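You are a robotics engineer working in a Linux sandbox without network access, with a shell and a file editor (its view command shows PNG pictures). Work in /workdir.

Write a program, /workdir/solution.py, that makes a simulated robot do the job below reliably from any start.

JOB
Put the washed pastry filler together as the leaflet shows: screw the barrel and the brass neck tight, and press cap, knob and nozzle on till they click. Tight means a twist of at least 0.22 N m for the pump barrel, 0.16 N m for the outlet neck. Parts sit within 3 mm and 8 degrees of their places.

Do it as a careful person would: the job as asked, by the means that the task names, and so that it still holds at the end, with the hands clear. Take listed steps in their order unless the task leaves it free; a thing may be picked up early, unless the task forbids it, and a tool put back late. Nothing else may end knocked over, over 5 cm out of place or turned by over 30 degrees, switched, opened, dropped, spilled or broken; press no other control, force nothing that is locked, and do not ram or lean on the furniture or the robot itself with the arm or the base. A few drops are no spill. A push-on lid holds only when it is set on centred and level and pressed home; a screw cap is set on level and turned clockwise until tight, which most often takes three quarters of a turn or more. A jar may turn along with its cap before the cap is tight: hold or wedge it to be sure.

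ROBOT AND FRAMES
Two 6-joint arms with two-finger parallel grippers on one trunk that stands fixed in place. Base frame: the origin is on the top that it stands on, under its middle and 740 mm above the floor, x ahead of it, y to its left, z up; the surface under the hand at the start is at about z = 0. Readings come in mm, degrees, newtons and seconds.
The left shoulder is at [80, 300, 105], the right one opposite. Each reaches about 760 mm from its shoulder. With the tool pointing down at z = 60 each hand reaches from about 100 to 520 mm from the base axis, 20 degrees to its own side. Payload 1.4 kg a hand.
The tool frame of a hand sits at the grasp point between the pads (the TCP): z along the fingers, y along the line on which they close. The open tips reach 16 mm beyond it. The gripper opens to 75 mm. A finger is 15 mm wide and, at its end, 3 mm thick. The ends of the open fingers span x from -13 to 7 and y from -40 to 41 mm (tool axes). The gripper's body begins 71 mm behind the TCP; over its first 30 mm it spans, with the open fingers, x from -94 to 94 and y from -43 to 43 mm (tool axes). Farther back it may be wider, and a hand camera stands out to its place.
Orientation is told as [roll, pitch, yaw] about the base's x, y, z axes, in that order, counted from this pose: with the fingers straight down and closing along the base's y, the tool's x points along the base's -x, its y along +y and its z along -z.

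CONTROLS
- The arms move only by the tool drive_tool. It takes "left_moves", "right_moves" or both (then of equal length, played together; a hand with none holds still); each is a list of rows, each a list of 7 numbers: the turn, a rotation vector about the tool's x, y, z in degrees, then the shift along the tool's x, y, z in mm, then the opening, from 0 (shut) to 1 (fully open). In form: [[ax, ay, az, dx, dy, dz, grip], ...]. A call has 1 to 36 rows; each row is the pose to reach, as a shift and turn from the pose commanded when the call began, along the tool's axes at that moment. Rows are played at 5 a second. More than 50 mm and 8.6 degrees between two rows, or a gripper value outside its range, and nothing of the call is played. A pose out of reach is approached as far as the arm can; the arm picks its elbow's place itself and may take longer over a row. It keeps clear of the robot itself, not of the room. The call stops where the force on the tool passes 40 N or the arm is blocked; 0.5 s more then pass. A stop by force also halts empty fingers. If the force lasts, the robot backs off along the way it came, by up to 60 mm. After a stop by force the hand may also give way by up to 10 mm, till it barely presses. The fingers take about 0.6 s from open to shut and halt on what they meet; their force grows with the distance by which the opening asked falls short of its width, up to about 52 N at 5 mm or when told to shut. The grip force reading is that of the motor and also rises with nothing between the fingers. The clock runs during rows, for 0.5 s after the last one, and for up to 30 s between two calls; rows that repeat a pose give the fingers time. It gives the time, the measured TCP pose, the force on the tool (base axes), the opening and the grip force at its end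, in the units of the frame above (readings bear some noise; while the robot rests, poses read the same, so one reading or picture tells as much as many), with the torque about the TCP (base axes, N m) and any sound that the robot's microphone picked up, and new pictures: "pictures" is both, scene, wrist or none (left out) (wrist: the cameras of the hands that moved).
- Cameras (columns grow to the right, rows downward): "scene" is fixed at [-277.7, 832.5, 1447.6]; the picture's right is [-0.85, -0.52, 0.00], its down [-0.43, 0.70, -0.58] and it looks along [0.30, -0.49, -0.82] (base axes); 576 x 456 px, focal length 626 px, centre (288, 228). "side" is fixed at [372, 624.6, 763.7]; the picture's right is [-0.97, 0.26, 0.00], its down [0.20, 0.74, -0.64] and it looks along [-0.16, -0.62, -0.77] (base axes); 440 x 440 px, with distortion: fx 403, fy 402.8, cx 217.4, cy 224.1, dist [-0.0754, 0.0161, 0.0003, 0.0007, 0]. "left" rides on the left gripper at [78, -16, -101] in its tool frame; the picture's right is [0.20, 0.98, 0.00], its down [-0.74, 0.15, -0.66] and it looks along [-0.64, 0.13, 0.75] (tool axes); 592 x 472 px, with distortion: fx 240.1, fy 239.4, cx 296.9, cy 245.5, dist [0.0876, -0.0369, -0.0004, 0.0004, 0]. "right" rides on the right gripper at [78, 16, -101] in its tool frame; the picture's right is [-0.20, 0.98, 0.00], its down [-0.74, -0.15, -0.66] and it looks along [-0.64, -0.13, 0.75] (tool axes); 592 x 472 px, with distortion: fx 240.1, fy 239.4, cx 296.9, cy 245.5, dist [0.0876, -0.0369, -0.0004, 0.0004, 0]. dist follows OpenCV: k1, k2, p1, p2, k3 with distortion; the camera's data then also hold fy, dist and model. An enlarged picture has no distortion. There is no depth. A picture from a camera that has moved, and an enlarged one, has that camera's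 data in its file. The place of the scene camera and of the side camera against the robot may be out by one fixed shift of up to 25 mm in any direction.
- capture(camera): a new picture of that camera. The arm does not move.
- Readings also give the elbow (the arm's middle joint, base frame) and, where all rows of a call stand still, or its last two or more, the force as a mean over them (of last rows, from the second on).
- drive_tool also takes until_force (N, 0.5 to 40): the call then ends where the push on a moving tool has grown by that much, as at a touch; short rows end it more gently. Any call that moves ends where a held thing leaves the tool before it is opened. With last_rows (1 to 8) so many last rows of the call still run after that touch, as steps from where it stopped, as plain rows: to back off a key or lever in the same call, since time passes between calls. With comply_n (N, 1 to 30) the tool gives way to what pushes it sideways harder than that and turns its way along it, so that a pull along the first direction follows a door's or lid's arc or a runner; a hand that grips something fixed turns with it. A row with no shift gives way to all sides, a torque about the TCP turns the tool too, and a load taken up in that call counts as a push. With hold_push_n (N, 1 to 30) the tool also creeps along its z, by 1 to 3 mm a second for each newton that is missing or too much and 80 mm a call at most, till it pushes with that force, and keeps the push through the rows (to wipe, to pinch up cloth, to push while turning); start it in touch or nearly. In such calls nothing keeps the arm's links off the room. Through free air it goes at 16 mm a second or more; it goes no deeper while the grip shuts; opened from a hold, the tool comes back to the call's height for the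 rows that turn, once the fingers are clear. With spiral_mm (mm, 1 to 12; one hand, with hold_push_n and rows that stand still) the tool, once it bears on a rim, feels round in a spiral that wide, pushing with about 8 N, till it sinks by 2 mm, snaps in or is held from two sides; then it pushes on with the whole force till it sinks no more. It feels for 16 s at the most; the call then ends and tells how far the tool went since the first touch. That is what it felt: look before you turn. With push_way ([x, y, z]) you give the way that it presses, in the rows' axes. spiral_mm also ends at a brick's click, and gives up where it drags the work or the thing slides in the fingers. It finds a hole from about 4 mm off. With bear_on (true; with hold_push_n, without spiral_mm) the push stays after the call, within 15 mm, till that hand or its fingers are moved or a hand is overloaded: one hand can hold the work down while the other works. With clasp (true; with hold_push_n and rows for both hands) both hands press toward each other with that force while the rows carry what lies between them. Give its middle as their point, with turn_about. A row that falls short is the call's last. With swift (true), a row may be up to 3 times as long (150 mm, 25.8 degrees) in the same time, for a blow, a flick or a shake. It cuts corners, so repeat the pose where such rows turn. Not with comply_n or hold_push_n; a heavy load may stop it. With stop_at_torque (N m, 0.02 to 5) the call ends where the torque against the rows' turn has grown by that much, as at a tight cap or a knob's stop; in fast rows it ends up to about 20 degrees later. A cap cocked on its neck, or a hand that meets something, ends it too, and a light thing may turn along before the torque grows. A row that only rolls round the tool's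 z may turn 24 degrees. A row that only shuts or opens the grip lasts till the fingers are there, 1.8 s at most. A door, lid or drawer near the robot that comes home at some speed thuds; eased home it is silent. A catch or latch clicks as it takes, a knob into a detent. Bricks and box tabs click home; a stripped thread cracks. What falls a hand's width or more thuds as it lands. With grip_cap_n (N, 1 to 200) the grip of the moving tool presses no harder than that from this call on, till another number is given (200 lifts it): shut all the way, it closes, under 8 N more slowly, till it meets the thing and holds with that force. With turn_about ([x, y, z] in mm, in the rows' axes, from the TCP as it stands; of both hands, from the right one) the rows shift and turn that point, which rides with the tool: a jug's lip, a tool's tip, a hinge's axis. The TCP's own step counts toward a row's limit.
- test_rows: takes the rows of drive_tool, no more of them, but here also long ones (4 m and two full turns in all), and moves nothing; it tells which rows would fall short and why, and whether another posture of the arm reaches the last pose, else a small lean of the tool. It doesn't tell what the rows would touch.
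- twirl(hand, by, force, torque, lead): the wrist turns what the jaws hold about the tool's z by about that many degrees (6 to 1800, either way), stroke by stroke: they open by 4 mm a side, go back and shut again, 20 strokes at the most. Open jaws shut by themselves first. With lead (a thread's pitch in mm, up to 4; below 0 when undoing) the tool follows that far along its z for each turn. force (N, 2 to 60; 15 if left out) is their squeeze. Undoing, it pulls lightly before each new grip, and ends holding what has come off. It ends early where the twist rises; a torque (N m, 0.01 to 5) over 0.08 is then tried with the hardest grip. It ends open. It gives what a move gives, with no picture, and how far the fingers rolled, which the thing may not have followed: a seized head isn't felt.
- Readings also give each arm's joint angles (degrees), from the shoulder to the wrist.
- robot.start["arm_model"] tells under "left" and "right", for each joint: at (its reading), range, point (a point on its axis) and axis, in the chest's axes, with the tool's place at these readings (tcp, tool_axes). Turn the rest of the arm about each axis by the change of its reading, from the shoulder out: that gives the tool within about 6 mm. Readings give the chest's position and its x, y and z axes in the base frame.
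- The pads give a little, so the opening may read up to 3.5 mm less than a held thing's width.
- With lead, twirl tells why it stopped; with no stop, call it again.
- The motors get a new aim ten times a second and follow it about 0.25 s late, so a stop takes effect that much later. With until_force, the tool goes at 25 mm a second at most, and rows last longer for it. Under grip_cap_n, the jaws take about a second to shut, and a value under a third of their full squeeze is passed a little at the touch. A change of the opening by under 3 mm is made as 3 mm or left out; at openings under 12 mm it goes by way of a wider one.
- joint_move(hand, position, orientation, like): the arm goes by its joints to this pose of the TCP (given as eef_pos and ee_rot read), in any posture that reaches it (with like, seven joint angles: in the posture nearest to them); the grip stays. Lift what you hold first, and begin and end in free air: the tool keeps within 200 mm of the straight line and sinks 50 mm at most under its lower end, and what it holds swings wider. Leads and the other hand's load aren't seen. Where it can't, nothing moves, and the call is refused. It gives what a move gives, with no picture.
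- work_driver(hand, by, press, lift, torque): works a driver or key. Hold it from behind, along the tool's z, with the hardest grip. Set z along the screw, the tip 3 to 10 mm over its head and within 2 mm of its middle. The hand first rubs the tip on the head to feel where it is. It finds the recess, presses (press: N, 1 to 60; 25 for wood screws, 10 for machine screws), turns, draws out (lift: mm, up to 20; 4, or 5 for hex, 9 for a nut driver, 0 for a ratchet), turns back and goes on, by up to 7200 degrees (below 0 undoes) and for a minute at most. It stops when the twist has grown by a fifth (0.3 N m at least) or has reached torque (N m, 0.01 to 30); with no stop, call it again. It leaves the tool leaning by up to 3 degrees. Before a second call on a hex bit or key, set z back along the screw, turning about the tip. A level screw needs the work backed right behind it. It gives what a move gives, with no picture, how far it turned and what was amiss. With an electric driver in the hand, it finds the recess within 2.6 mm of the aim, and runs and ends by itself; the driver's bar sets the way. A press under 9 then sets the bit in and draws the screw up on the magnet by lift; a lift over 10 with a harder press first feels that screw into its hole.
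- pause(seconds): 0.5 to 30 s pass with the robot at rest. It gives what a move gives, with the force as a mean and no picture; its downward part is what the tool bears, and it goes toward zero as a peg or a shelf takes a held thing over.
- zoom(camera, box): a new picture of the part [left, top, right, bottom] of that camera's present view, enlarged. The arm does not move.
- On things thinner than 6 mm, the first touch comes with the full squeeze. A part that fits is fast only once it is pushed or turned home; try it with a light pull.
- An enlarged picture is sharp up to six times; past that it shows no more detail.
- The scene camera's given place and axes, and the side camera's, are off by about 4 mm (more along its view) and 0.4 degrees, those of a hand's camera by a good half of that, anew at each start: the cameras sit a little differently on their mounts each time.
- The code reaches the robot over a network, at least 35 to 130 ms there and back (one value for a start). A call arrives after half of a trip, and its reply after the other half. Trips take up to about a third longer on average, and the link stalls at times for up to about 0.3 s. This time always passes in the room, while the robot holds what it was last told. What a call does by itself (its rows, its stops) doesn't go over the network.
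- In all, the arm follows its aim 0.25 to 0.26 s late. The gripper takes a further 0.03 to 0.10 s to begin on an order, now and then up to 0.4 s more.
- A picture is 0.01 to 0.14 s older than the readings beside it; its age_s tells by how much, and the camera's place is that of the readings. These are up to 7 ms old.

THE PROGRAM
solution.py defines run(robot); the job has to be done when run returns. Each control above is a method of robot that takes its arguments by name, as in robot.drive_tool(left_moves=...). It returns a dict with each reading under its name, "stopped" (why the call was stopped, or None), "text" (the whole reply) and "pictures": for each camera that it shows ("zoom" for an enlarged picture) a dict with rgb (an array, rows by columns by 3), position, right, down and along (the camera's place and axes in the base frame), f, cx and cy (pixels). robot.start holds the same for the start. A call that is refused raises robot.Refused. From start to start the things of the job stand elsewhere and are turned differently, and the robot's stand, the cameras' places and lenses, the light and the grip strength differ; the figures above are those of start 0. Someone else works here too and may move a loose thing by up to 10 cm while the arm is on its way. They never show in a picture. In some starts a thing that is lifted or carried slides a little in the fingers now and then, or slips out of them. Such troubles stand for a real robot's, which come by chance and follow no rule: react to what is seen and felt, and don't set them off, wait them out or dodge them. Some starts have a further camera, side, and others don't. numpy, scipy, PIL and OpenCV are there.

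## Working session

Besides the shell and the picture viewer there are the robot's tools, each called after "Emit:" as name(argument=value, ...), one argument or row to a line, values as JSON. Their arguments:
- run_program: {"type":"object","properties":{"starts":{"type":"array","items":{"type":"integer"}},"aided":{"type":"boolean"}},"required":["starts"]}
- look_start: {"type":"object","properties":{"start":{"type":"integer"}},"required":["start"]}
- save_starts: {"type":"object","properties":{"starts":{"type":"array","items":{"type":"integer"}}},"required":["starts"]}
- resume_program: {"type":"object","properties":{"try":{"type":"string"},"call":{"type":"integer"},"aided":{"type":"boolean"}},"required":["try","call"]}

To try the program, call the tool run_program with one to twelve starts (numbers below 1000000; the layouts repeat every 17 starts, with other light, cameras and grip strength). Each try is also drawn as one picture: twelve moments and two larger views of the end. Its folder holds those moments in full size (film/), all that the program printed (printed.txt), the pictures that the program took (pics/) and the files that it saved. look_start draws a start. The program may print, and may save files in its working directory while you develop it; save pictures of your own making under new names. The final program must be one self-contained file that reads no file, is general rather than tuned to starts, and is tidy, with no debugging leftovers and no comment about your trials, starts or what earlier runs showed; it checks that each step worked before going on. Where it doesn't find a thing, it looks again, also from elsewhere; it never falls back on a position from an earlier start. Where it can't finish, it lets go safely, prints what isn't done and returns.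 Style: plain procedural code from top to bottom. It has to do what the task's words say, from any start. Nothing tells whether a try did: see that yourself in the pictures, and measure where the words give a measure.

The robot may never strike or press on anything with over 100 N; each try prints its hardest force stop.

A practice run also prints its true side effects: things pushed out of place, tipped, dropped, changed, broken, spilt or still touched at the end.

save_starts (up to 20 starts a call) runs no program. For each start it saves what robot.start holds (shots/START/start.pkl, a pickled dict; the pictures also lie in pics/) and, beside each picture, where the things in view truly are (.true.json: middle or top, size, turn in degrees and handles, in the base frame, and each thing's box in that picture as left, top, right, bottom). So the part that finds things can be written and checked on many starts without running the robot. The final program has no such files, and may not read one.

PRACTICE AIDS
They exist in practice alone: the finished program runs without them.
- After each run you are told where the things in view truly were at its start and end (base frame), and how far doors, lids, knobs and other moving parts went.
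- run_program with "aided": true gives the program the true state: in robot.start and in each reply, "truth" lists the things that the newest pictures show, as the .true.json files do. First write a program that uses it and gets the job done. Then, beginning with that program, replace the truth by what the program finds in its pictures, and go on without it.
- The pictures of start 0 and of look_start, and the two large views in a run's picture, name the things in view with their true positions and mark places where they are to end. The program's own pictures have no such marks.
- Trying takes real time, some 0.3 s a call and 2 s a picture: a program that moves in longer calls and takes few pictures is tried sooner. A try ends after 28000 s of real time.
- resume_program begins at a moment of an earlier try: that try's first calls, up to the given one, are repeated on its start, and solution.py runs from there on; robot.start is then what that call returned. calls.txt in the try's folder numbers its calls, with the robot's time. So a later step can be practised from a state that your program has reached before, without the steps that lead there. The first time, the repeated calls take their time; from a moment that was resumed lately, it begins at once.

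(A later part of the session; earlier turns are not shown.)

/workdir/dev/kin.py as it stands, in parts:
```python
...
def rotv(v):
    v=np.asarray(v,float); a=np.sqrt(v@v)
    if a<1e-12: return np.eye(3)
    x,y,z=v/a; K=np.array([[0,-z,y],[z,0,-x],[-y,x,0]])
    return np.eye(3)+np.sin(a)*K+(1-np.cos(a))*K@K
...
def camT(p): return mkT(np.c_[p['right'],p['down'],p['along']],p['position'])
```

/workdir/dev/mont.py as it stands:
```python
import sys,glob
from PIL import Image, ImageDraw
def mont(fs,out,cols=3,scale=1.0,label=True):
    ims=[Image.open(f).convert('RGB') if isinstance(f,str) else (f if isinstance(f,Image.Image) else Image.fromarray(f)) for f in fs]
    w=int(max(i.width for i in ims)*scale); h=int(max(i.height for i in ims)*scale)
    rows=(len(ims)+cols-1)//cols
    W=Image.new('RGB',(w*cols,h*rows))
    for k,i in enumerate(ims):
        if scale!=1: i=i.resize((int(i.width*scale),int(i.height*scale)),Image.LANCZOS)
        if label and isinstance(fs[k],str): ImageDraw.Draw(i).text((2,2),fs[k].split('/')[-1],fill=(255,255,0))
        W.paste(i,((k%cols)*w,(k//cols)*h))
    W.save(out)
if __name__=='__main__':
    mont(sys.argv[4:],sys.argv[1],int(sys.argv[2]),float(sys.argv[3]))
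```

View /tmp/a.png

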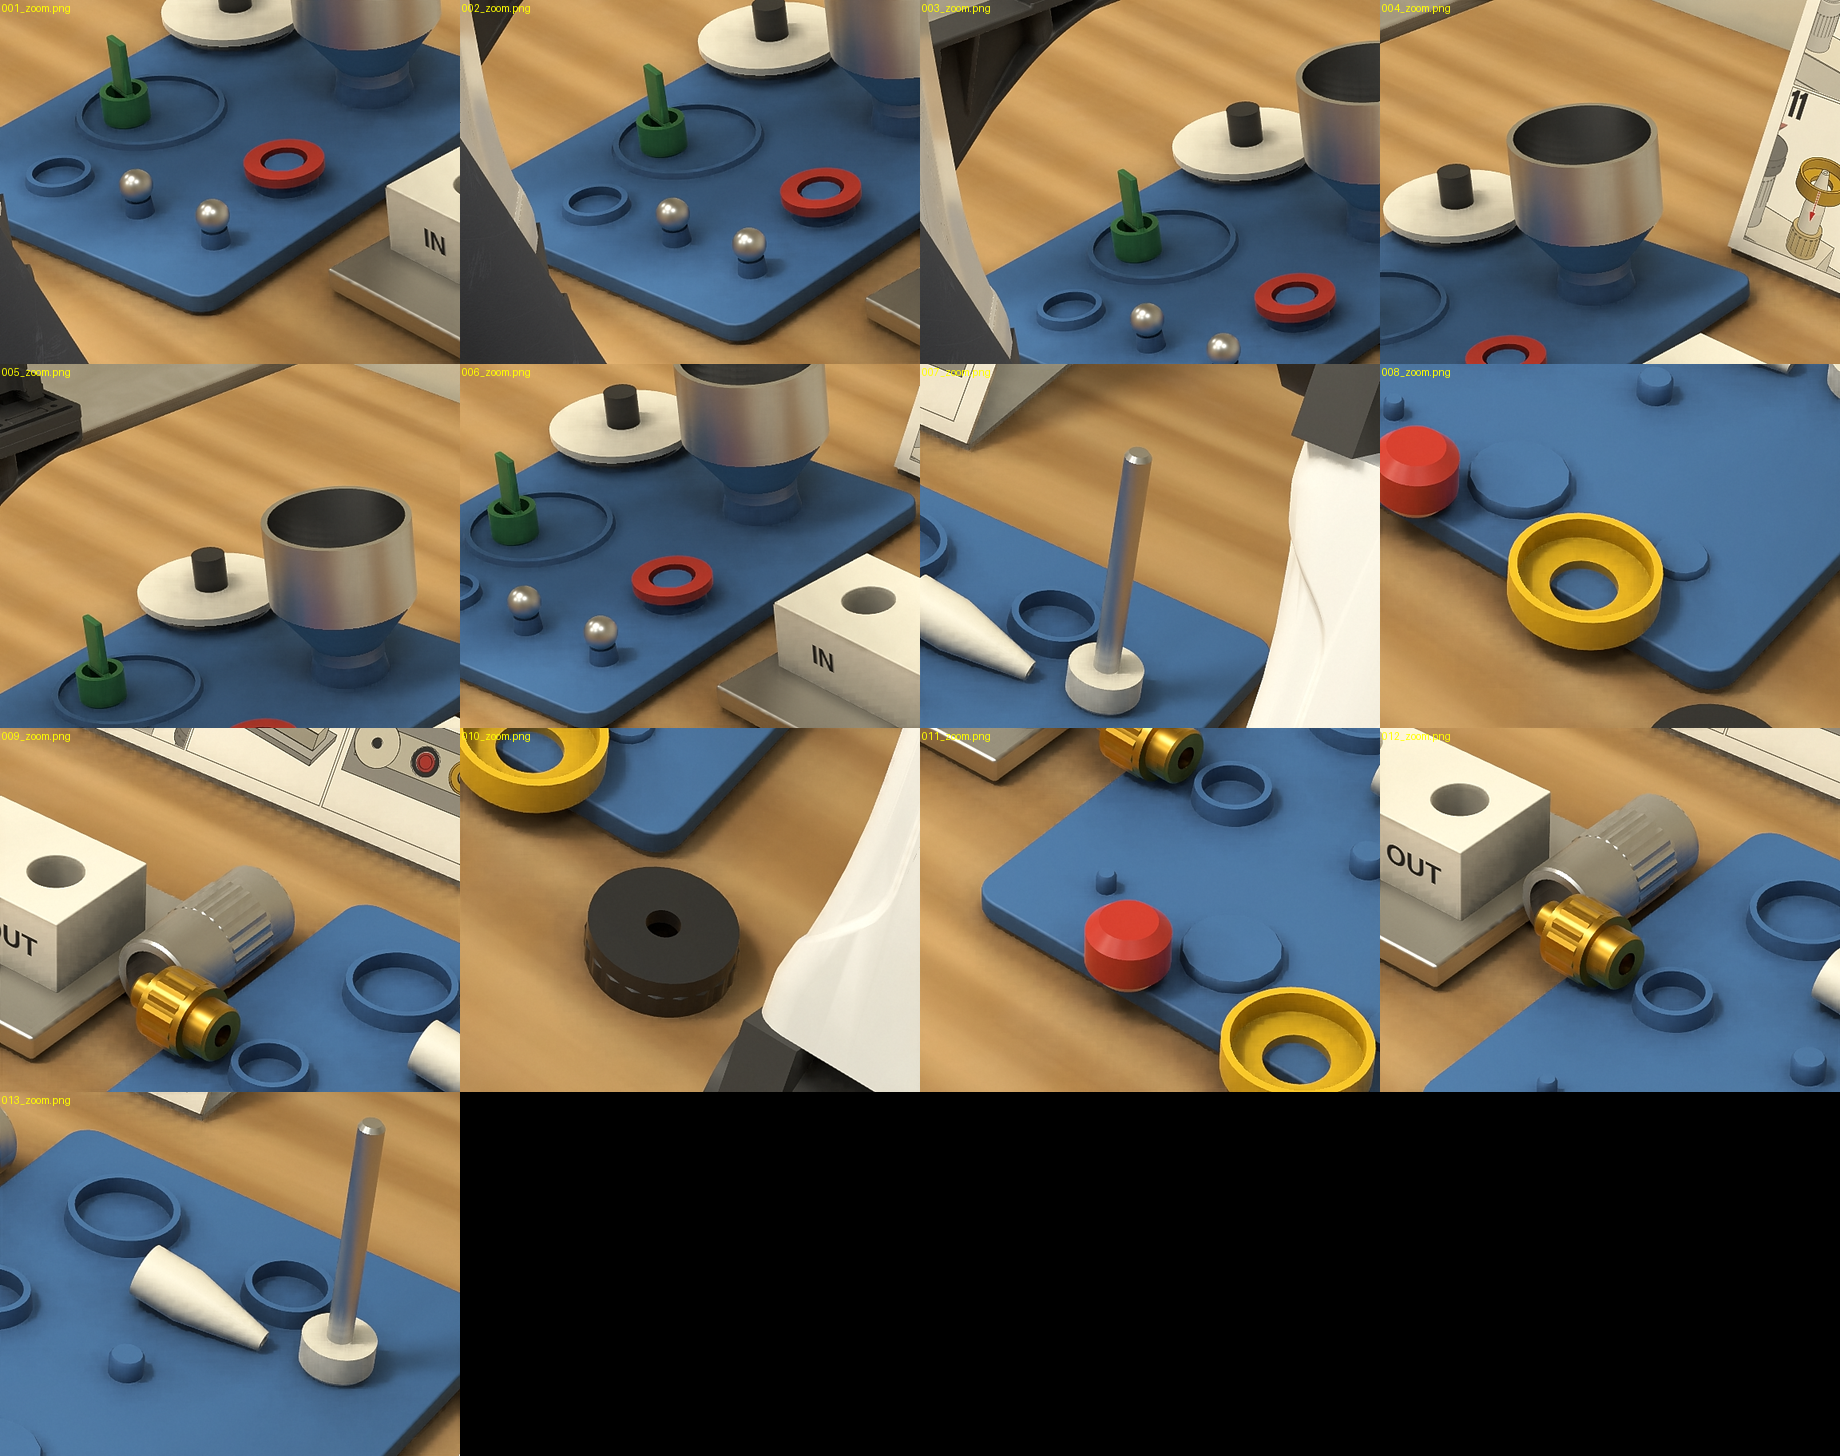

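```bash
cd /workdir; python3 dev/mont.py /tmp/a.png 3 1 runs/005_start3/pics/{001_left,002_left,006_left,036_right,037_right,040_right}.png
```

```text
(no output)
```

View /tmp/a.png

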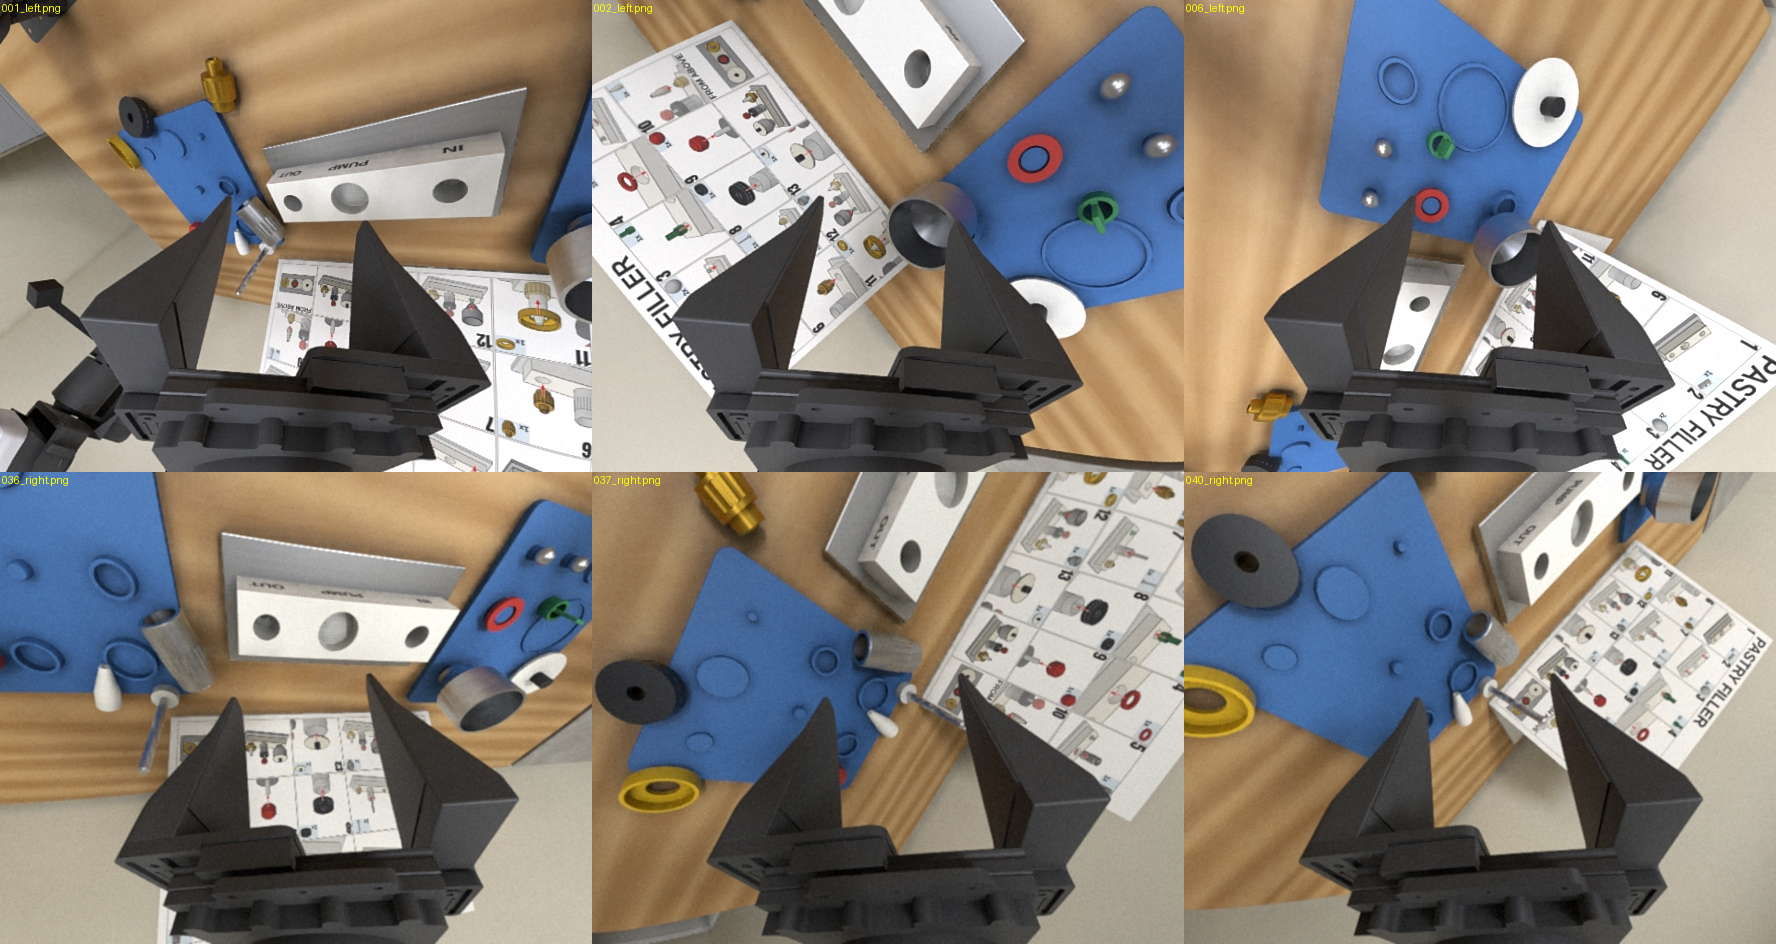

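```bash
cd /workdir; cat > dev/cam.py <<'EOF'
from kin import *
import cv2, json, pickle
from PIL import Image
def loadpic(f):
    p=json.load(open(f[:-4]+'.json')); p['rgb']=np.array(Image.open(f).convert('RGB')); return p
def proj(p,X,T=None):
    T=camT(p) if T is None else T
    d=(np.asarray(X,float)-T[:3,3])@T[:3,:3]
    x,y=d[...,0]/d[...,2],d[...,1]/d[...,2]
    if p.get('dist') is not None:
        k1,k2,p1,p2,k3=p['dist']; r2=x*x+y*y; s=1+r2*(k1+r2*(k2+r2*k3))
        x,y=x*s+2*p1*x*y+p2*(r2+2*x*x),y*s+p1*(r2+2*y*y)+2*p2*x*y
    return np.stack([p['cx']+p['f']*x,p['cy']+p.get('fy',p['f'])*y],-1)
def ray(p,uv,T=None):
    T=camT(p) if T is None else T
    K=np.array([[p['f'],0,p['cx']],[0,p.get('fy',p['f']),p['cy']],[0,0,1]])
    n=cv2.undistortPoints(np.array(uv,float).reshape(-1,1,2),K,np.array(p.get('dist',[0]*5),float)).reshape(-1,2)
    return np.c_[n,np.ones(len(n))]@T[:3,:3].T
def onz(p,uv,z,T=None):
    T=camT(p) if T is None else T
    d=ray(p,uv,T); return T[:3,3]+d*((z-T[2,3])/d[:,2])[:,None]
EOF
python3 -c "
import sys; sys.path.insert(0,'dev')
from cam import *
np.set_printoptions(precision=1,suppress=True,linewidth=150)
p=loadpic('runs/002_start1/pics/005_zoom.png')
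o=np.array([576,456]);B=[345,215,0]
print(onz(p,np.array([(761,514), (677,560), (1010,724), (1092,667),(763,557), (894,620), (1008,675),(738,557),(789,557),(852,620),(938,620),(982,675),(1036,675)])-o,50)-B)
for z in (8,10,12): print(onz(p,np.array([(624,637), (987,830),(1010,785)])-o,z)-B)
print(onz(p,np.array([(990,848)])-o,0)-B)
p=loadpic('runs/003_start1/pics/001_zoom.png')
for n,c,yaw,uvs in [('001',(344,476),-83,[(58,172,17),(150,108,15),(139,207,20),(215,235,20),(284,160,25),(373,84,20)])]:
    for u,v,z in uvs:
        X=onz(p,[(u/.8,v/.8)],z)[0]; print(rotv([0,0,-np.radians(yaw)])@(X-[*c,0]))
"

```

```text
[[   2.1   96.4   50. ]
 [ -55.5   95.1   50. ]
 [ -52.9 -117.    50. ]
 [   4.9 -115.9   50. ]
 [ -26.1   65.6   50. ]
 [ -25.4  -21.5   50. ]
 [ -24.9  -91.5   50. ]
 [ -34.1   74.8   50. ]
 [ -17.8   56.    50. ]
 [ -38.2   -6.7   50. ]
 [ -11.9  -37.    50. ]
 [ -32.5  -82.7   50. ]
 [ -16.6 -101.    50. ]]
[[ -77.6  114.2    8. ]
 [ -75.2 -123.1    8. ]
 [ -44.  -109.3    8. ]]
[[ -79.5  111.7   10. ]
 [ -77.1 -124.8   10. ]
 [ -46.  -111.    10. ]]
[[ -81.4  109.3   12. ]
 [ -79.1 -126.5   12. ]
 [ -48.  -112.8   12. ]]
[[ -76.3 -125.7    0. ]]
[ -20.  -112.1   17. ]
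[-31.4 -40.7  15. ]
[  39.2 -116.3   20. ]
[  85.7 -114.2   20. ]
[ 71.9 -52.8  25. ]
[51.2 34.  20. ]
```

```bash
cd /workdir; cat > dev/ba.py <<'EOF'
import sys
from cam import *
from scipy.optimize import least_squares
from scipy.sparse import lil_matrix
np.set_printoptions(precision=2,suppress=True,linewidth=170)
run=sys.argv[1]
log=pickle.load(open(run+'/log.pkl','rb'))
V=[(e['h'],e['r']['pictures'][e['h']]) for e in log[1:]]
# gripper mask from low temporal variance & dark
mask={}
for h in ('left','right'):
    S=np.array([p['rgb'].max(2) for hh,p in V if hh==h]).astype(float)
    m=(np.percentile(S,75,axis=0)<125).astype(np.uint8)
    m=cv2.dilate(m,np.ones((9,9),np.uint8)); mask[h]=(1-m)*255
sift=cv2.SIFT_create(contrastThreshold=0.015)
F=[]
for h,p in V:
    g=cv2.cvtColor(p['rgb'],cv2.COLOR_RGB2GRAY)
    k,d=sift.detectAndCompute(g,mask[h].astype(np.uint8))
    uv=np.array([a.pt for a in k]); F.append((uv,d,ray(p,uv,np.eye(4))))
bf=cv2.BFMatcher(); M=[]
for i in range(len(V)):
    for j in range(i):
        m=[a for a,b in bf.knnMatch(F[i][1],F[j][1],2) if a.distance<.75*b.distance]
        if len(m)<15: continue
        a=np.array([x.queryIdx for x in m]); b=np.array([x.trainIdx for x in m])
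        E,inl=cv2.findEssentialMat(F[i][2][a,:2],F[j][2][b,:2],np.eye(3),cv2.RANSAC,.999,.8/240)
        if E is None or inl.sum()<14: continue
        inl=inl.ravel()>0; M.append((i,j,a[inl],b[inl]))
print(len(M),sum(len(m[2]) for m in M))
T0=np.array([camT(p) for h,p in V])
I=np.concatenate([[m[0]]*len(m[2]) for m in M]); J=np.concatenate([[m[1]]*len(m[2]) for m in M])
a=np.concatenate([F[m[0]][2][m[2]] for m in M]); b=np.concatenate([F[m[1]][2][m[3]] for m in M])
a/=np.linalg.norm(a,axis=1)[:,None]; b/=np.linalg.norm(b,axis=1)[:,None]
def poses(x):
    x=x.reshape(-1,6); R=Rot.from_rotvec(x[:,3:]/200).as_matrix()@T0[:,:3,:3]; return R,T0[:,:3,3]+x[:,:3]
def res(x,s):
    R,t=poses(x); da=np.einsum('nij,nj->ni',R[I],a); db=np.einsum('nij,nj->ni',R[J],b); bl=t[J]-t[I]
    na=np.cross(bl,da); nb=np.cross(bl,db)
    e=np.einsum('ni,ni->n',na,db)/np.sqrt((na**2).sum(1)+(nb**2).sum(1))*240
    e=np.sign(e)*np.sqrt(np.log1p((e/s)**2))*s/.4
    return np.r_[e,x/10]
S=lil_matrix((len(I)+6*len(V),6*len(V)),dtype=int)
for k in range(6):
    S[np.arange(len(I)),6*I+k]=1; S[np.arange(len(I)),6*J+k]=1
S[len(I)+np.arange(6*len(V)),np.arange(6*len(V))]=1
x=np.zeros(6*len(V))
from scipy.optimize._numdiff import approx_derivative,group_columns
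g=group_columns(S)
for s in (8,8,8,3,3,3,1,1,1,.5,.5,.5,.5,.5,.5):
    Jm=approx_derivative(lambda x:res(x,s),x,sparsity=(S,g),method='2-point',abs_step=1e-4).tocsr(); r=res(x,s)
    H=(Jm.T@Jm).toarray(); x=x-np.linalg.solve(H+1e-3*np.diag(np.diag(H)),Jm.T@r)*.7
print(np.median(np.abs(r[:len(I)]))*.4)
R,t=poses(x)
for k,e in enumerate(log[1:]):
    print(e['h'],((I==k)|(J==k)).sum(),np.round(e['q']),x.reshape(-1,6)[k,:3],np.degrees(x.reshape(-1,6)[k,3:]/200))
pickle.dump([mkT(R[k],t[k]) for k in range(len(V))],open(run+'/ba.pkl','wb'))
cv2.imwrite('/tmp/m.png',np.hstack([mask['left'],mask['right']]).astype(np.uint8))
EOF
time python3 dev/ba.py runs/005_start3
```

```text
766 39128
0.17392088046218712
left 1264 [42. 12. 80. 72. 71. 13.] [ 5.92 -1.18 11.99] [0.55 1.42 0.35]
left 2527 [ 2.  2. 97. 63. 59. 33.] [ 3.24 -1.12  1.23] [0.41 0.27 0.17]
left 1177 [  51.   -3.  101.   64.   97. -105.] [-16.7    4.96  -8.94] [-1.25 -3.49  0.66]
left 689 [ 31.  -5. 104.  78. 113. -45.] [ 1.98 -6.91  7.43] [-0.12 -0.26  0.51]
left 2058 [ 40.  34.  44.  85.  91. -36.] [-9.4  -1.68 -5.18] [-0.21 -2.33  0.49]
left 2807 [ 12. -20. 115.  53.  78.  48.] [3.92 1.01 3.78] [-0.12 -0.02  0.08]
left 1758 [ 20.  -8. 105.  55.  80.  88.] [-3.25  5.42 -2.7 ] [-0.48 -1.34  0.24]
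left 1415 [ 30. -27. 120.  52. 117.  49.] [ 3.46 -4.71  5.18] [-0.86 -0.92  1.02]
left 1760 [ 57. -14. 124.  25. 108. -89.] [-11.21   3.21  -8.92] [-1.52 -2.37  0.5 ]
left 1506 [ 45. -12. 106.  72. 123.  25.] [ 5.61  0.56 -3.39] [-1.1  -1.56 -0.42]
left 2260 [ 32. -11.  98.  63.  94. -18.] [ 1.88 -4.23  3.4 ] [-0.37 -0.27  0.5 ]
left 1579 [  34.  -25.  117.   63.   99. -107.] [-11.41  -2.23  -8.42] [-0.85 -3.09  0.64]
left 1796 [ 47. -13. 117.  35.  93. -99.] [-13.56   1.65  -6.7 ] [-0.97 -2.52  0.51]
left 1955 [ 34.  -9. 102.  61.  88. -98.] [-13.15  -1.71  -5.53] [-0.57 -2.95  0.55]
left 2521 [ 64.   2. 103.  61. 132.  -5.] [ 1.74 -0.15  4.07] [-1.29 -0.31  0.11]
left 160 [  1. -20. 111.  58.  94.  90.] [-23.15 -16.13 -44.38] [  5.79 -10.17  -0.22]
left 2346 [ 36. -11. 109.  51.  89.  47.] [5.49 1.11 9.36] [-0.32  0.68  0.82]
left 1697 [19. 16. 82. 75. 62. 20.] [-7.14 -3.5  -9.75] [ 0.82 -2.53  0.65]
left 1621 [  50.  -18.  117.   49.   99. -105.] [-12.37   2.42  -8.62] [-1.21 -2.68  0.63]
left 493 [-10. -27. 116.  63.  84.  93.] [ 139.28  -55.69 -161.67] [ 3.15 -7.7  -4.7 ]
left 1990 [ 50.  -2.  93.  66. 100.  33.] [ 4.04 -0.34  9.27] [-0.65  0.6   0.69]
left 1049 [ 12.  -7. 102.  81.  81.  46.] [ 5.02 -1.26  0.45] [ 0.67 -0.63  0.47]
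right 1961 [37. 22. 64. 84. 86. 19.] [1.36 2.54 3.43] [1.48 1.93 0.36]
right 2775 [  2. -17. 115.  58.  65.  48.] [-3.99  7.67  6.76] [2.06 0.16 0.66]
right 1242 [  2.  -9. 118.  49.  55. 102.] [-36.72   6.32 -14.04] [ 2.04 -7.08  0.43]
right 2869 [-16. -12. 113.  71.  51.   2.] [-1.57 10.66  4.39] [ 2.38 -0.93 -0.03]
right 2460 [ 32.   3. 104.  41.  66.  66.] [-3.58 -0.55  2.36] [1.37 0.54 1.21]
right 2366 [41. 11. 74. 84. 96. -9.] [ 0.49  6.38 -0.14] [ 1.53  1.83 -0.12]
right 2157 [ 43. -29. 121.  51.  72. -28.] [2.52 9.52 3.87] [0.63 1.13 0.79]
right 690 [  4. -17. 109.  69.  88. -75.] [ 0.14 13.91 -8.51] [ 2.64 -0.48  0.55]
right 2238 [ 73.  33.  60.  85. 130. -62.] [ -2.82   1.07 -17.6 ] [-0.04  0.2  -0.11]
right 2188 [ 41. -13. 110.  55. 106. -42.] [2.21 9.74 1.38] [0.71 1.88 1.  ]
right 1777 [ 24.  -6. 101.  72.  84.  54.] [ 0.16  5.96 12.36] [1.86 2.07 0.49]
right 1870 [-25. -11. 112.  83.  46. -28.] [ 1.21 13.58  0.87] [ 2.07 -1.86 -0.87]
right 2235 [ 65.  29.  54.  82. 112. -44.] [ -9.96   7.02 -20.79] [-0.11 -1.34 -0.1 ]
right 140 [  8.  -4. 108.  81.  63. 109.] [-30.75 -22.97  -0.14] [ 1.58 -6.53 -0.01]
right 1839 [42.  4. 89. 79. 99. 17.] [ 7.25  4.4  22.39] [ 1.36  4.89 -0.11]
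right 677 [  0. -28. 118.  68.  80. -96.] [ 1.59 16.11  0.25] [2.   0.13 0.52]
right 2207 [ 24. -11. 113.  39.  57. -59.] [-0.04  8.56  0.06] [ 1.28 -0.07  1.04]
right 2829 [14.  9. 80. 80. 79. 26.] [-4.49  6.19  2.16] [2.35 0.33 0.45]
right 3026 [ 32. -12. 116.  38.  93.  83.] [-3.16  2.9   6.91] [0.86 1.94 1.26]
right 96 [-15.   2.  97.  68.  74.  69.] [-65.71  29.09 -18.2 ] [  4.18 -17.03 -23.38]
right 2375 [52. -1. 93. 54. 95. 27.] [0.74 3.16 2.37] [0.29 1.79 1.04]
right 1811 [ 28.  15.  72.  81.  98. -38.] [-3.35  7.45 -6.03] [2.09 0.64 0.19]
real	1m39.032s
user	1m46.268s
sys	0m0.711s
```

```bash
cd /workdir; cat > /tmp/tri.py <<'EOF'
import sys; sys.path.insert(0,'/workdir/dev')
from cam import *
from mont import mont
run='runs/005_start3'
log=pickle.load(open(run+'/log.pkl','rb')); TT=pickle.load(open(run+'/ba.pkl','rb'))
V=[e['r']['pictures'][e['h']] for e in log[1:]]
m=cv2.imread('/tmp/m.png',0); mk={'left':m[:,:592],'right':m[:,592:]}
bad={15,19,24,35,41}
def ortho(z,x0,x1,y0,y1,s=2):
    X,Y=np.meshgrid(np.arange(x1,x0,-1/s),np.arange(y1,y0,-1/s),indexing='ij')
    P=np.stack([X,Y,X*0+z],-1); out=[]
    for k,p in enumerate(V):
        if k in bad: continue
        uv=proj(p,P,TT[k]).astype(np.float32)
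        d=(P-TT[k][:3,3])@TT[k][:3,:3]
        im=cv2.remap(p['rgb'],uv[...,0],uv[...,1],cv2.INTER_LINEAR).astype(np.float32)
        ok=(cv2.remap(mk[log[k+1]['h']],uv[...,0],uv[...,1],cv2.INTER_NEAREST)>0)&(np.hypot(d[...,0],d[...,1])<1.4*d[...,2])&(np.linalg.norm(d,axis=-1)<380)
        im[~ok]=np.nan; out.append(im.astype(np.float16))
    return np.nan_to_num(np.nanmedian(np.array(out),0)).astype(np.uint8)
import warnings; warnings.simplefilter('ignore')
a=ortho(12,220,480,-400,420,2); b=ortho(50,270,420,-400,420,2)
Image.fromarray(np.vstack([a,b])).save('/tmp/a.png')
EOF
python3 /tmp/tri.py
```

```text
(no output)
```

View /tmp/a.png

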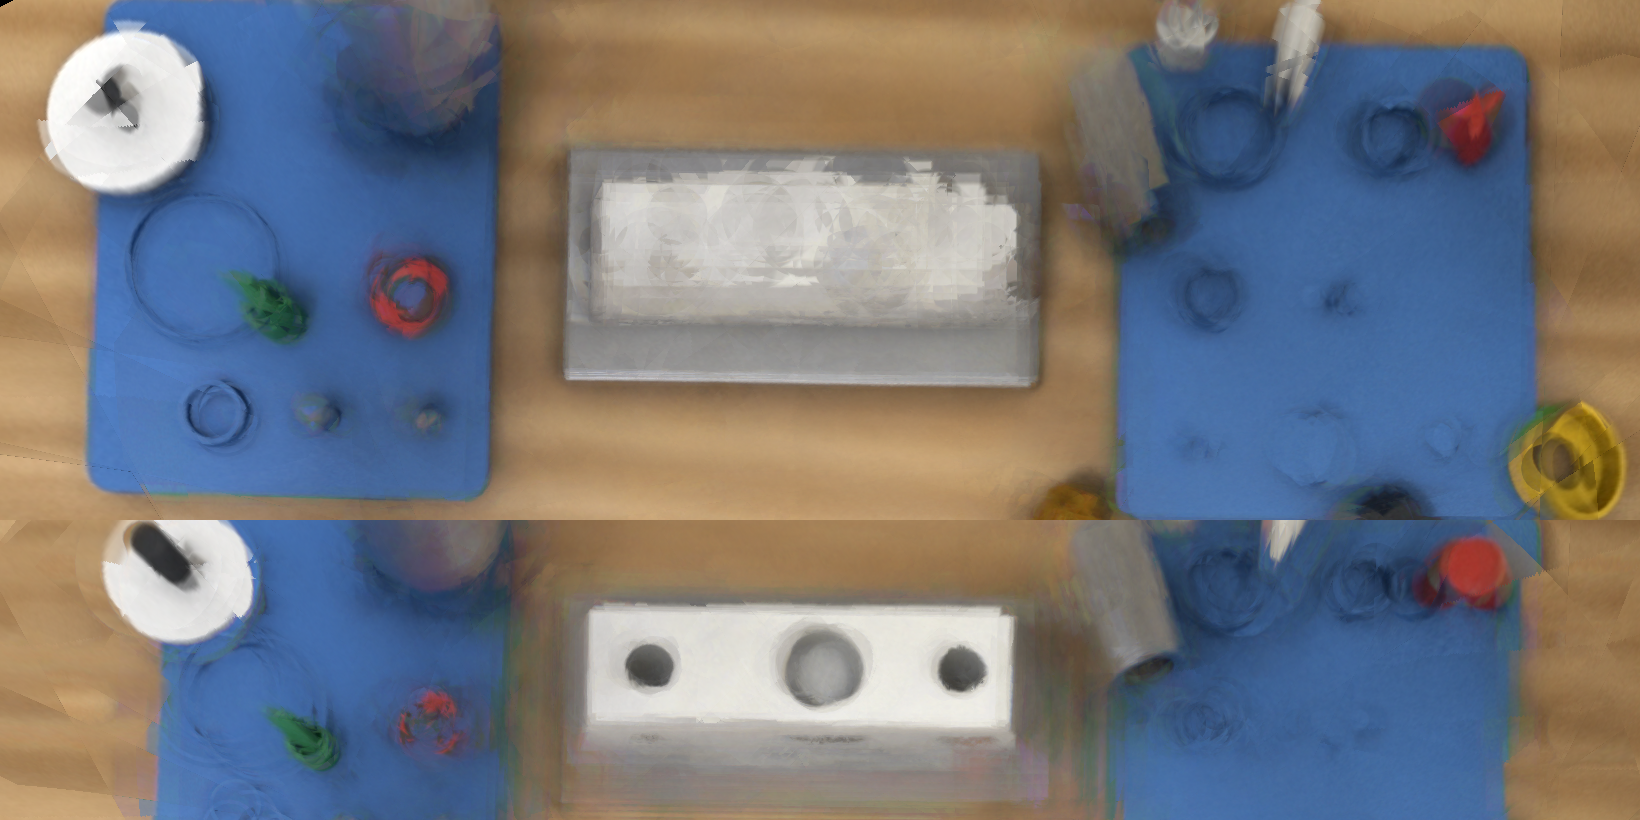

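```bash
cd /workdir; cat > solution.py <<'EOF'
import numpy as np, pickle
def run(robot):
    P=robot.start['pictures']; things=robot.start['truth']; out=[]
    for cam in ['scene','side']:
        if cam not in P: continue
        p=P[cam]; H,W=p['rgb'].shape[:2]
        for t in things:
            if 'leaf' in t['name']: continue
            d=np.array(t['centre'])-p['position']
            z=d@p['along']
            u=p['cx']+p['f']*(d@p['right'])/z; v=p['cy']+p['f']*(d@p['down'])/z
            s=max(W/12,.7*max(t['size'])*p['f']/z)
            try:
                r=robot.zoom(camera=cam,box=[int(u-s),int(v-s*H/W),int(u+s),int(v+s*H/W)])
                out.append((cam,t,r['pictures']['zoom']))
            except robot.Refused as e: pass
    pickle.dump(dict(z=out,start=robot.start),open('log.pkl','wb'))
EOF
```

```text
(no output)
```

Emit:
run_program(
  starts=[6,12,13],
  aided=true,
)

```text
start 6: the program ran to its end; ended at 1 s after 32 calls; force stops 0; side effects: none; picture: runs/006_start6/film.png
truly, at the start (base frame, mm): valve ball middle [247.0, 125.0, 27.0], turned -95.0 degrees; valve ball middle [251.0, 174.0, 27.0], turned -95.0 degrees; valve cage middle [223.0, 286.0, 35.0], turned 155.0 degrees; hopper middle [446.0, 189.0, 56.0], turned 82.0 degrees; hopper cover middle [329.0, 233.0, 27.0], turned -95.0 degrees; gasket middle [308.0, 130.0, 23.0], turned -95.0 degrees; piston middle [332.0, -422.0, 70.0], turned 150.0 degrees; drip collar middle [200.0, -446.0, 13.0], turned -41.0 degrees; pump barrel middle [410.0, -305.0, 50.0], turned 90.0 degrees; barrel cap middle [181.0, -359.0, 8.0], turned 159.0 degrees; plunger knob middle [159.0, -259.0, 13.0], turned -168.0 degrees; outlet neck middle [453.0, -383.0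, 27.0], turned 152.0 degrees; nozzle middle [275.0, -288.0, 21.0], turned 172.0 degrees; hopper board middle [338.0, 187.0, 12.0], turned -95.0 degrees; pump board middle [340.0, -355.0, 11.0], turned -90.0 degrees; pastry filler base middle [345.0, -85.0, 25.0], turned -90.0 degrees
truly, at the end (base frame, mm): valve ball middle [247.0, 125.0, 27.0], turned -95.0 degrees; valve ball middle [251.0, 174.0, 27.0], turned -95.0 degrees; valve cage middle [223.0, 286.0, 35.0], turned 155.0 degrees; hopper middle [446.0, 189.0, 56.0], turned 82.0 degrees; hopper cover middle [329.0, 233.0, 27.0], turned -95.0 degrees; gasket middle [308.0, 130.0, 23.0], turned -95.0 degrees; piston middle [332.0, -422.0, 70.0], turned 150.0 degrees; drip collar middle [200.0, -446.0, 13.0], turned -41.0 degrees; pump barrel middle [410.0, -305.0, 50.0], turned 90.0 degrees; barrel cap middle [181.0, -359.0, 8.0], turned 159.0 degrees; plunger knob middle [159.0, -259.0, 13.0], turned -168.0 degrees; outlet neck middle [453.0, -383.0, 27.0], turned 152.0 degrees; nozzle middle [275.0, -288.0, 21.0], turned 172.0 degrees; hopper board middle [338.0, 187.0, 12.0], turned -95.0 degrees; pump board middle [340.0, -355.0, 11.0], turned -90.0 degrees; pastry filler base middle [345.0, -85.0, 25.0], turned -90.0 degrees

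start 12: the program ran to its end; ended at 3 s after 30 calls; force stops 0; side effects: none; picture: runs/006_start12/film.png
truly, at the start (base frame, mm): valve ball middle [234.0, 415.0, 27.0], turned -93.0 degrees; valve ball middle [236.0, 465.0, 27.0], turned -93.0 degrees; valve cage middle [246.0, 558.0, 35.0], turned 163.0 degrees; hopper middle [418.0, 409.0, 56.0], turned -121.0 degrees; hopper cover middle [401.0, 552.0, 27.0], turned -42.0 degrees; gasket middle [294.0, 422.0, 23.0], turned -93.0 degrees; piston middle [416.0, 132.0, 10.0], turned 174.0 degrees; drip collar middle [123.0, -142.0, 7.0], turned 163.0 degrees; pump barrel middle [409.0, -130.0, 31.0], turned 48.0 degrees; barrel cap middle [169.0, -60.0, 8.0], turned -85.0 degrees; plunger knob middle [261.0, 45.0, 25.0], turned -103.0 degrees; outlet neck middle [320.0, -117.0, 27.0], turned -14.0 degrees; nozzle middle [232.0, -36.0, 25.0], turned 138.0 degrees; pastry filler base middle [345.0, 215.0, 25.0], turned -90.0 degrees; filler leaflet middle [601.0, 236.0, 133.0], turned -88.0 degrees; hopper board middle [322.0, 480.0, 12.0], turned -93.0 degrees
truly, at the end (base frame, mm): valve ball middle [234.0, 415.0, 27.0], turned -93.0 degrees; valve ball middle [236.0, 465.0, 27.0], turned -93.0 degrees; valve cage middle [246.0, 558.0, 35.0], turned 163.0 degrees; hopper middle [418.0, 409.0, 56.0], turned -121.0 degrees; hopper cover middle [401.0, 552.0, 27.0], turned -42.0 degrees; gasket middle [294.0, 422.0, 23.0], turned -93.0 degrees; piston middle [416.0, 132.0, 10.0], turned 174.0 degrees; drip collar middle [123.0, -142.0, 7.0], turned 163.0 degrees; pump barrel middle [409.0, -130.0, 31.0], turned 48.0 degrees; barrel cap middle [169.0, -60.0, 8.0], turned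 -85.0 degrees; plunger knob middle [261.0, 45.0, 25.0], turned -103.0 degrees; outlet neck middle [320.0, -117.0, 27.0], turned -14.0 degrees; nozzle middle [232.0, -36.0, 25.0], turned 138.0 degrees; pastry filler base middle [345.0, 215.0, 25.0], turned -90.0 degrees; filler leaflet middle [601.0, 236.0, 133.0], turned -88.0 degrees; hopper board middle [322.0, 480.0, 12.0], turned -93.0 degrees

start 13: the program ran to its end; ended at 3 s after 32 calls; force stops 0; side effects: none; picture: runs/006_start13/film.png
truly, at the start (base frame, mm): valve ball middle [173.0, -25.0, 27.0], turned -45.0 degrees; valve ball middle [138.0, 11.0, 27.0], turned -45.0 degrees; valve cage middle [39.0, 118.0, 23.0], turned 40.0 degrees; hopper middle [234.0, 169.0, 56.0], turned -85.0 degrees; hopper cover middle [144.0, 108.0, 27.0], turned -45.0 degrees; gasket middle [209.0, 25.0, 23.0], turned -45.0 degrees; piston middle [643.0, -326.0, 70.0], turned 25.0 degrees; drip collar middle [420.0, -465.0, 7.0], turned 115.0 degrees; pump barrel middle [572.0, -152.0, 32.0], turned -42.0 degrees; barrel cap middle [554.0, -395.0, 20.0], turned 138.0 degrees; plunger knob middle [458.0, -272.0, 25.0], turned -127.0 degrees; outlet neck middle [502.0, -172.0, 15.0], turned 115.0 degrees; nozzle middle [620.0, -240.0, 21.0], turned 72.0 degrees; pump board middle [562.0, -293.0, 11.0], turned -45.0 degrees; pastry filler base middle [375.0, -99.0, 25.0], turned -45.0 degrees; hopper board middle [184.0, 85.0, 12.0], turned -45.0 degrees
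truly, at the end (base frame, mm): valve ball middle [173.0, -25.0, 27.0], turned -45.0 degrees; valve ball middle [138.0, 11.0, 27.0], turned -45.0 degrees; valve cage middle [39.0, 118.0, 23.0], turned 40.0 degrees; hopper middle [234.0, 169.0, 56.0], turned -85.0 degrees; hopper cover middle [144.0, 108.0, 27.0], turned -45.0 degrees; gasket middle [209.0, 25.0, 23.0], turned -45.0 degrees; piston middle [643.0, -326.0, 70.0], turned 25.0 degrees; drip collar middle [420.0, -465.0, 7.0], turned 115.0 degrees; pump barrel middle [572.0, -152.0, 32.0], turned -42.0 degrees; barrel cap middle [554.0, -395.0, 20.0], turned 138.0 degrees; plunger knob middle [458.0, -272.0, 25.0], turned -127.0 degrees; outlet neck middle [502.0, -172.0, 15.0], turned 115.0 degrees; nozzle middle [620.0, -240.0, 21.0], turned 72.0 degrees; pump board middle [562.0, -293.0, 11.0], turned -45.0 degrees; pastry filler base middle [375.0, -99.0, 25.0], turned -45.0 degrees; hopper board middle [184.0, 85.0, 12.0], turned -45.0 degrees
```

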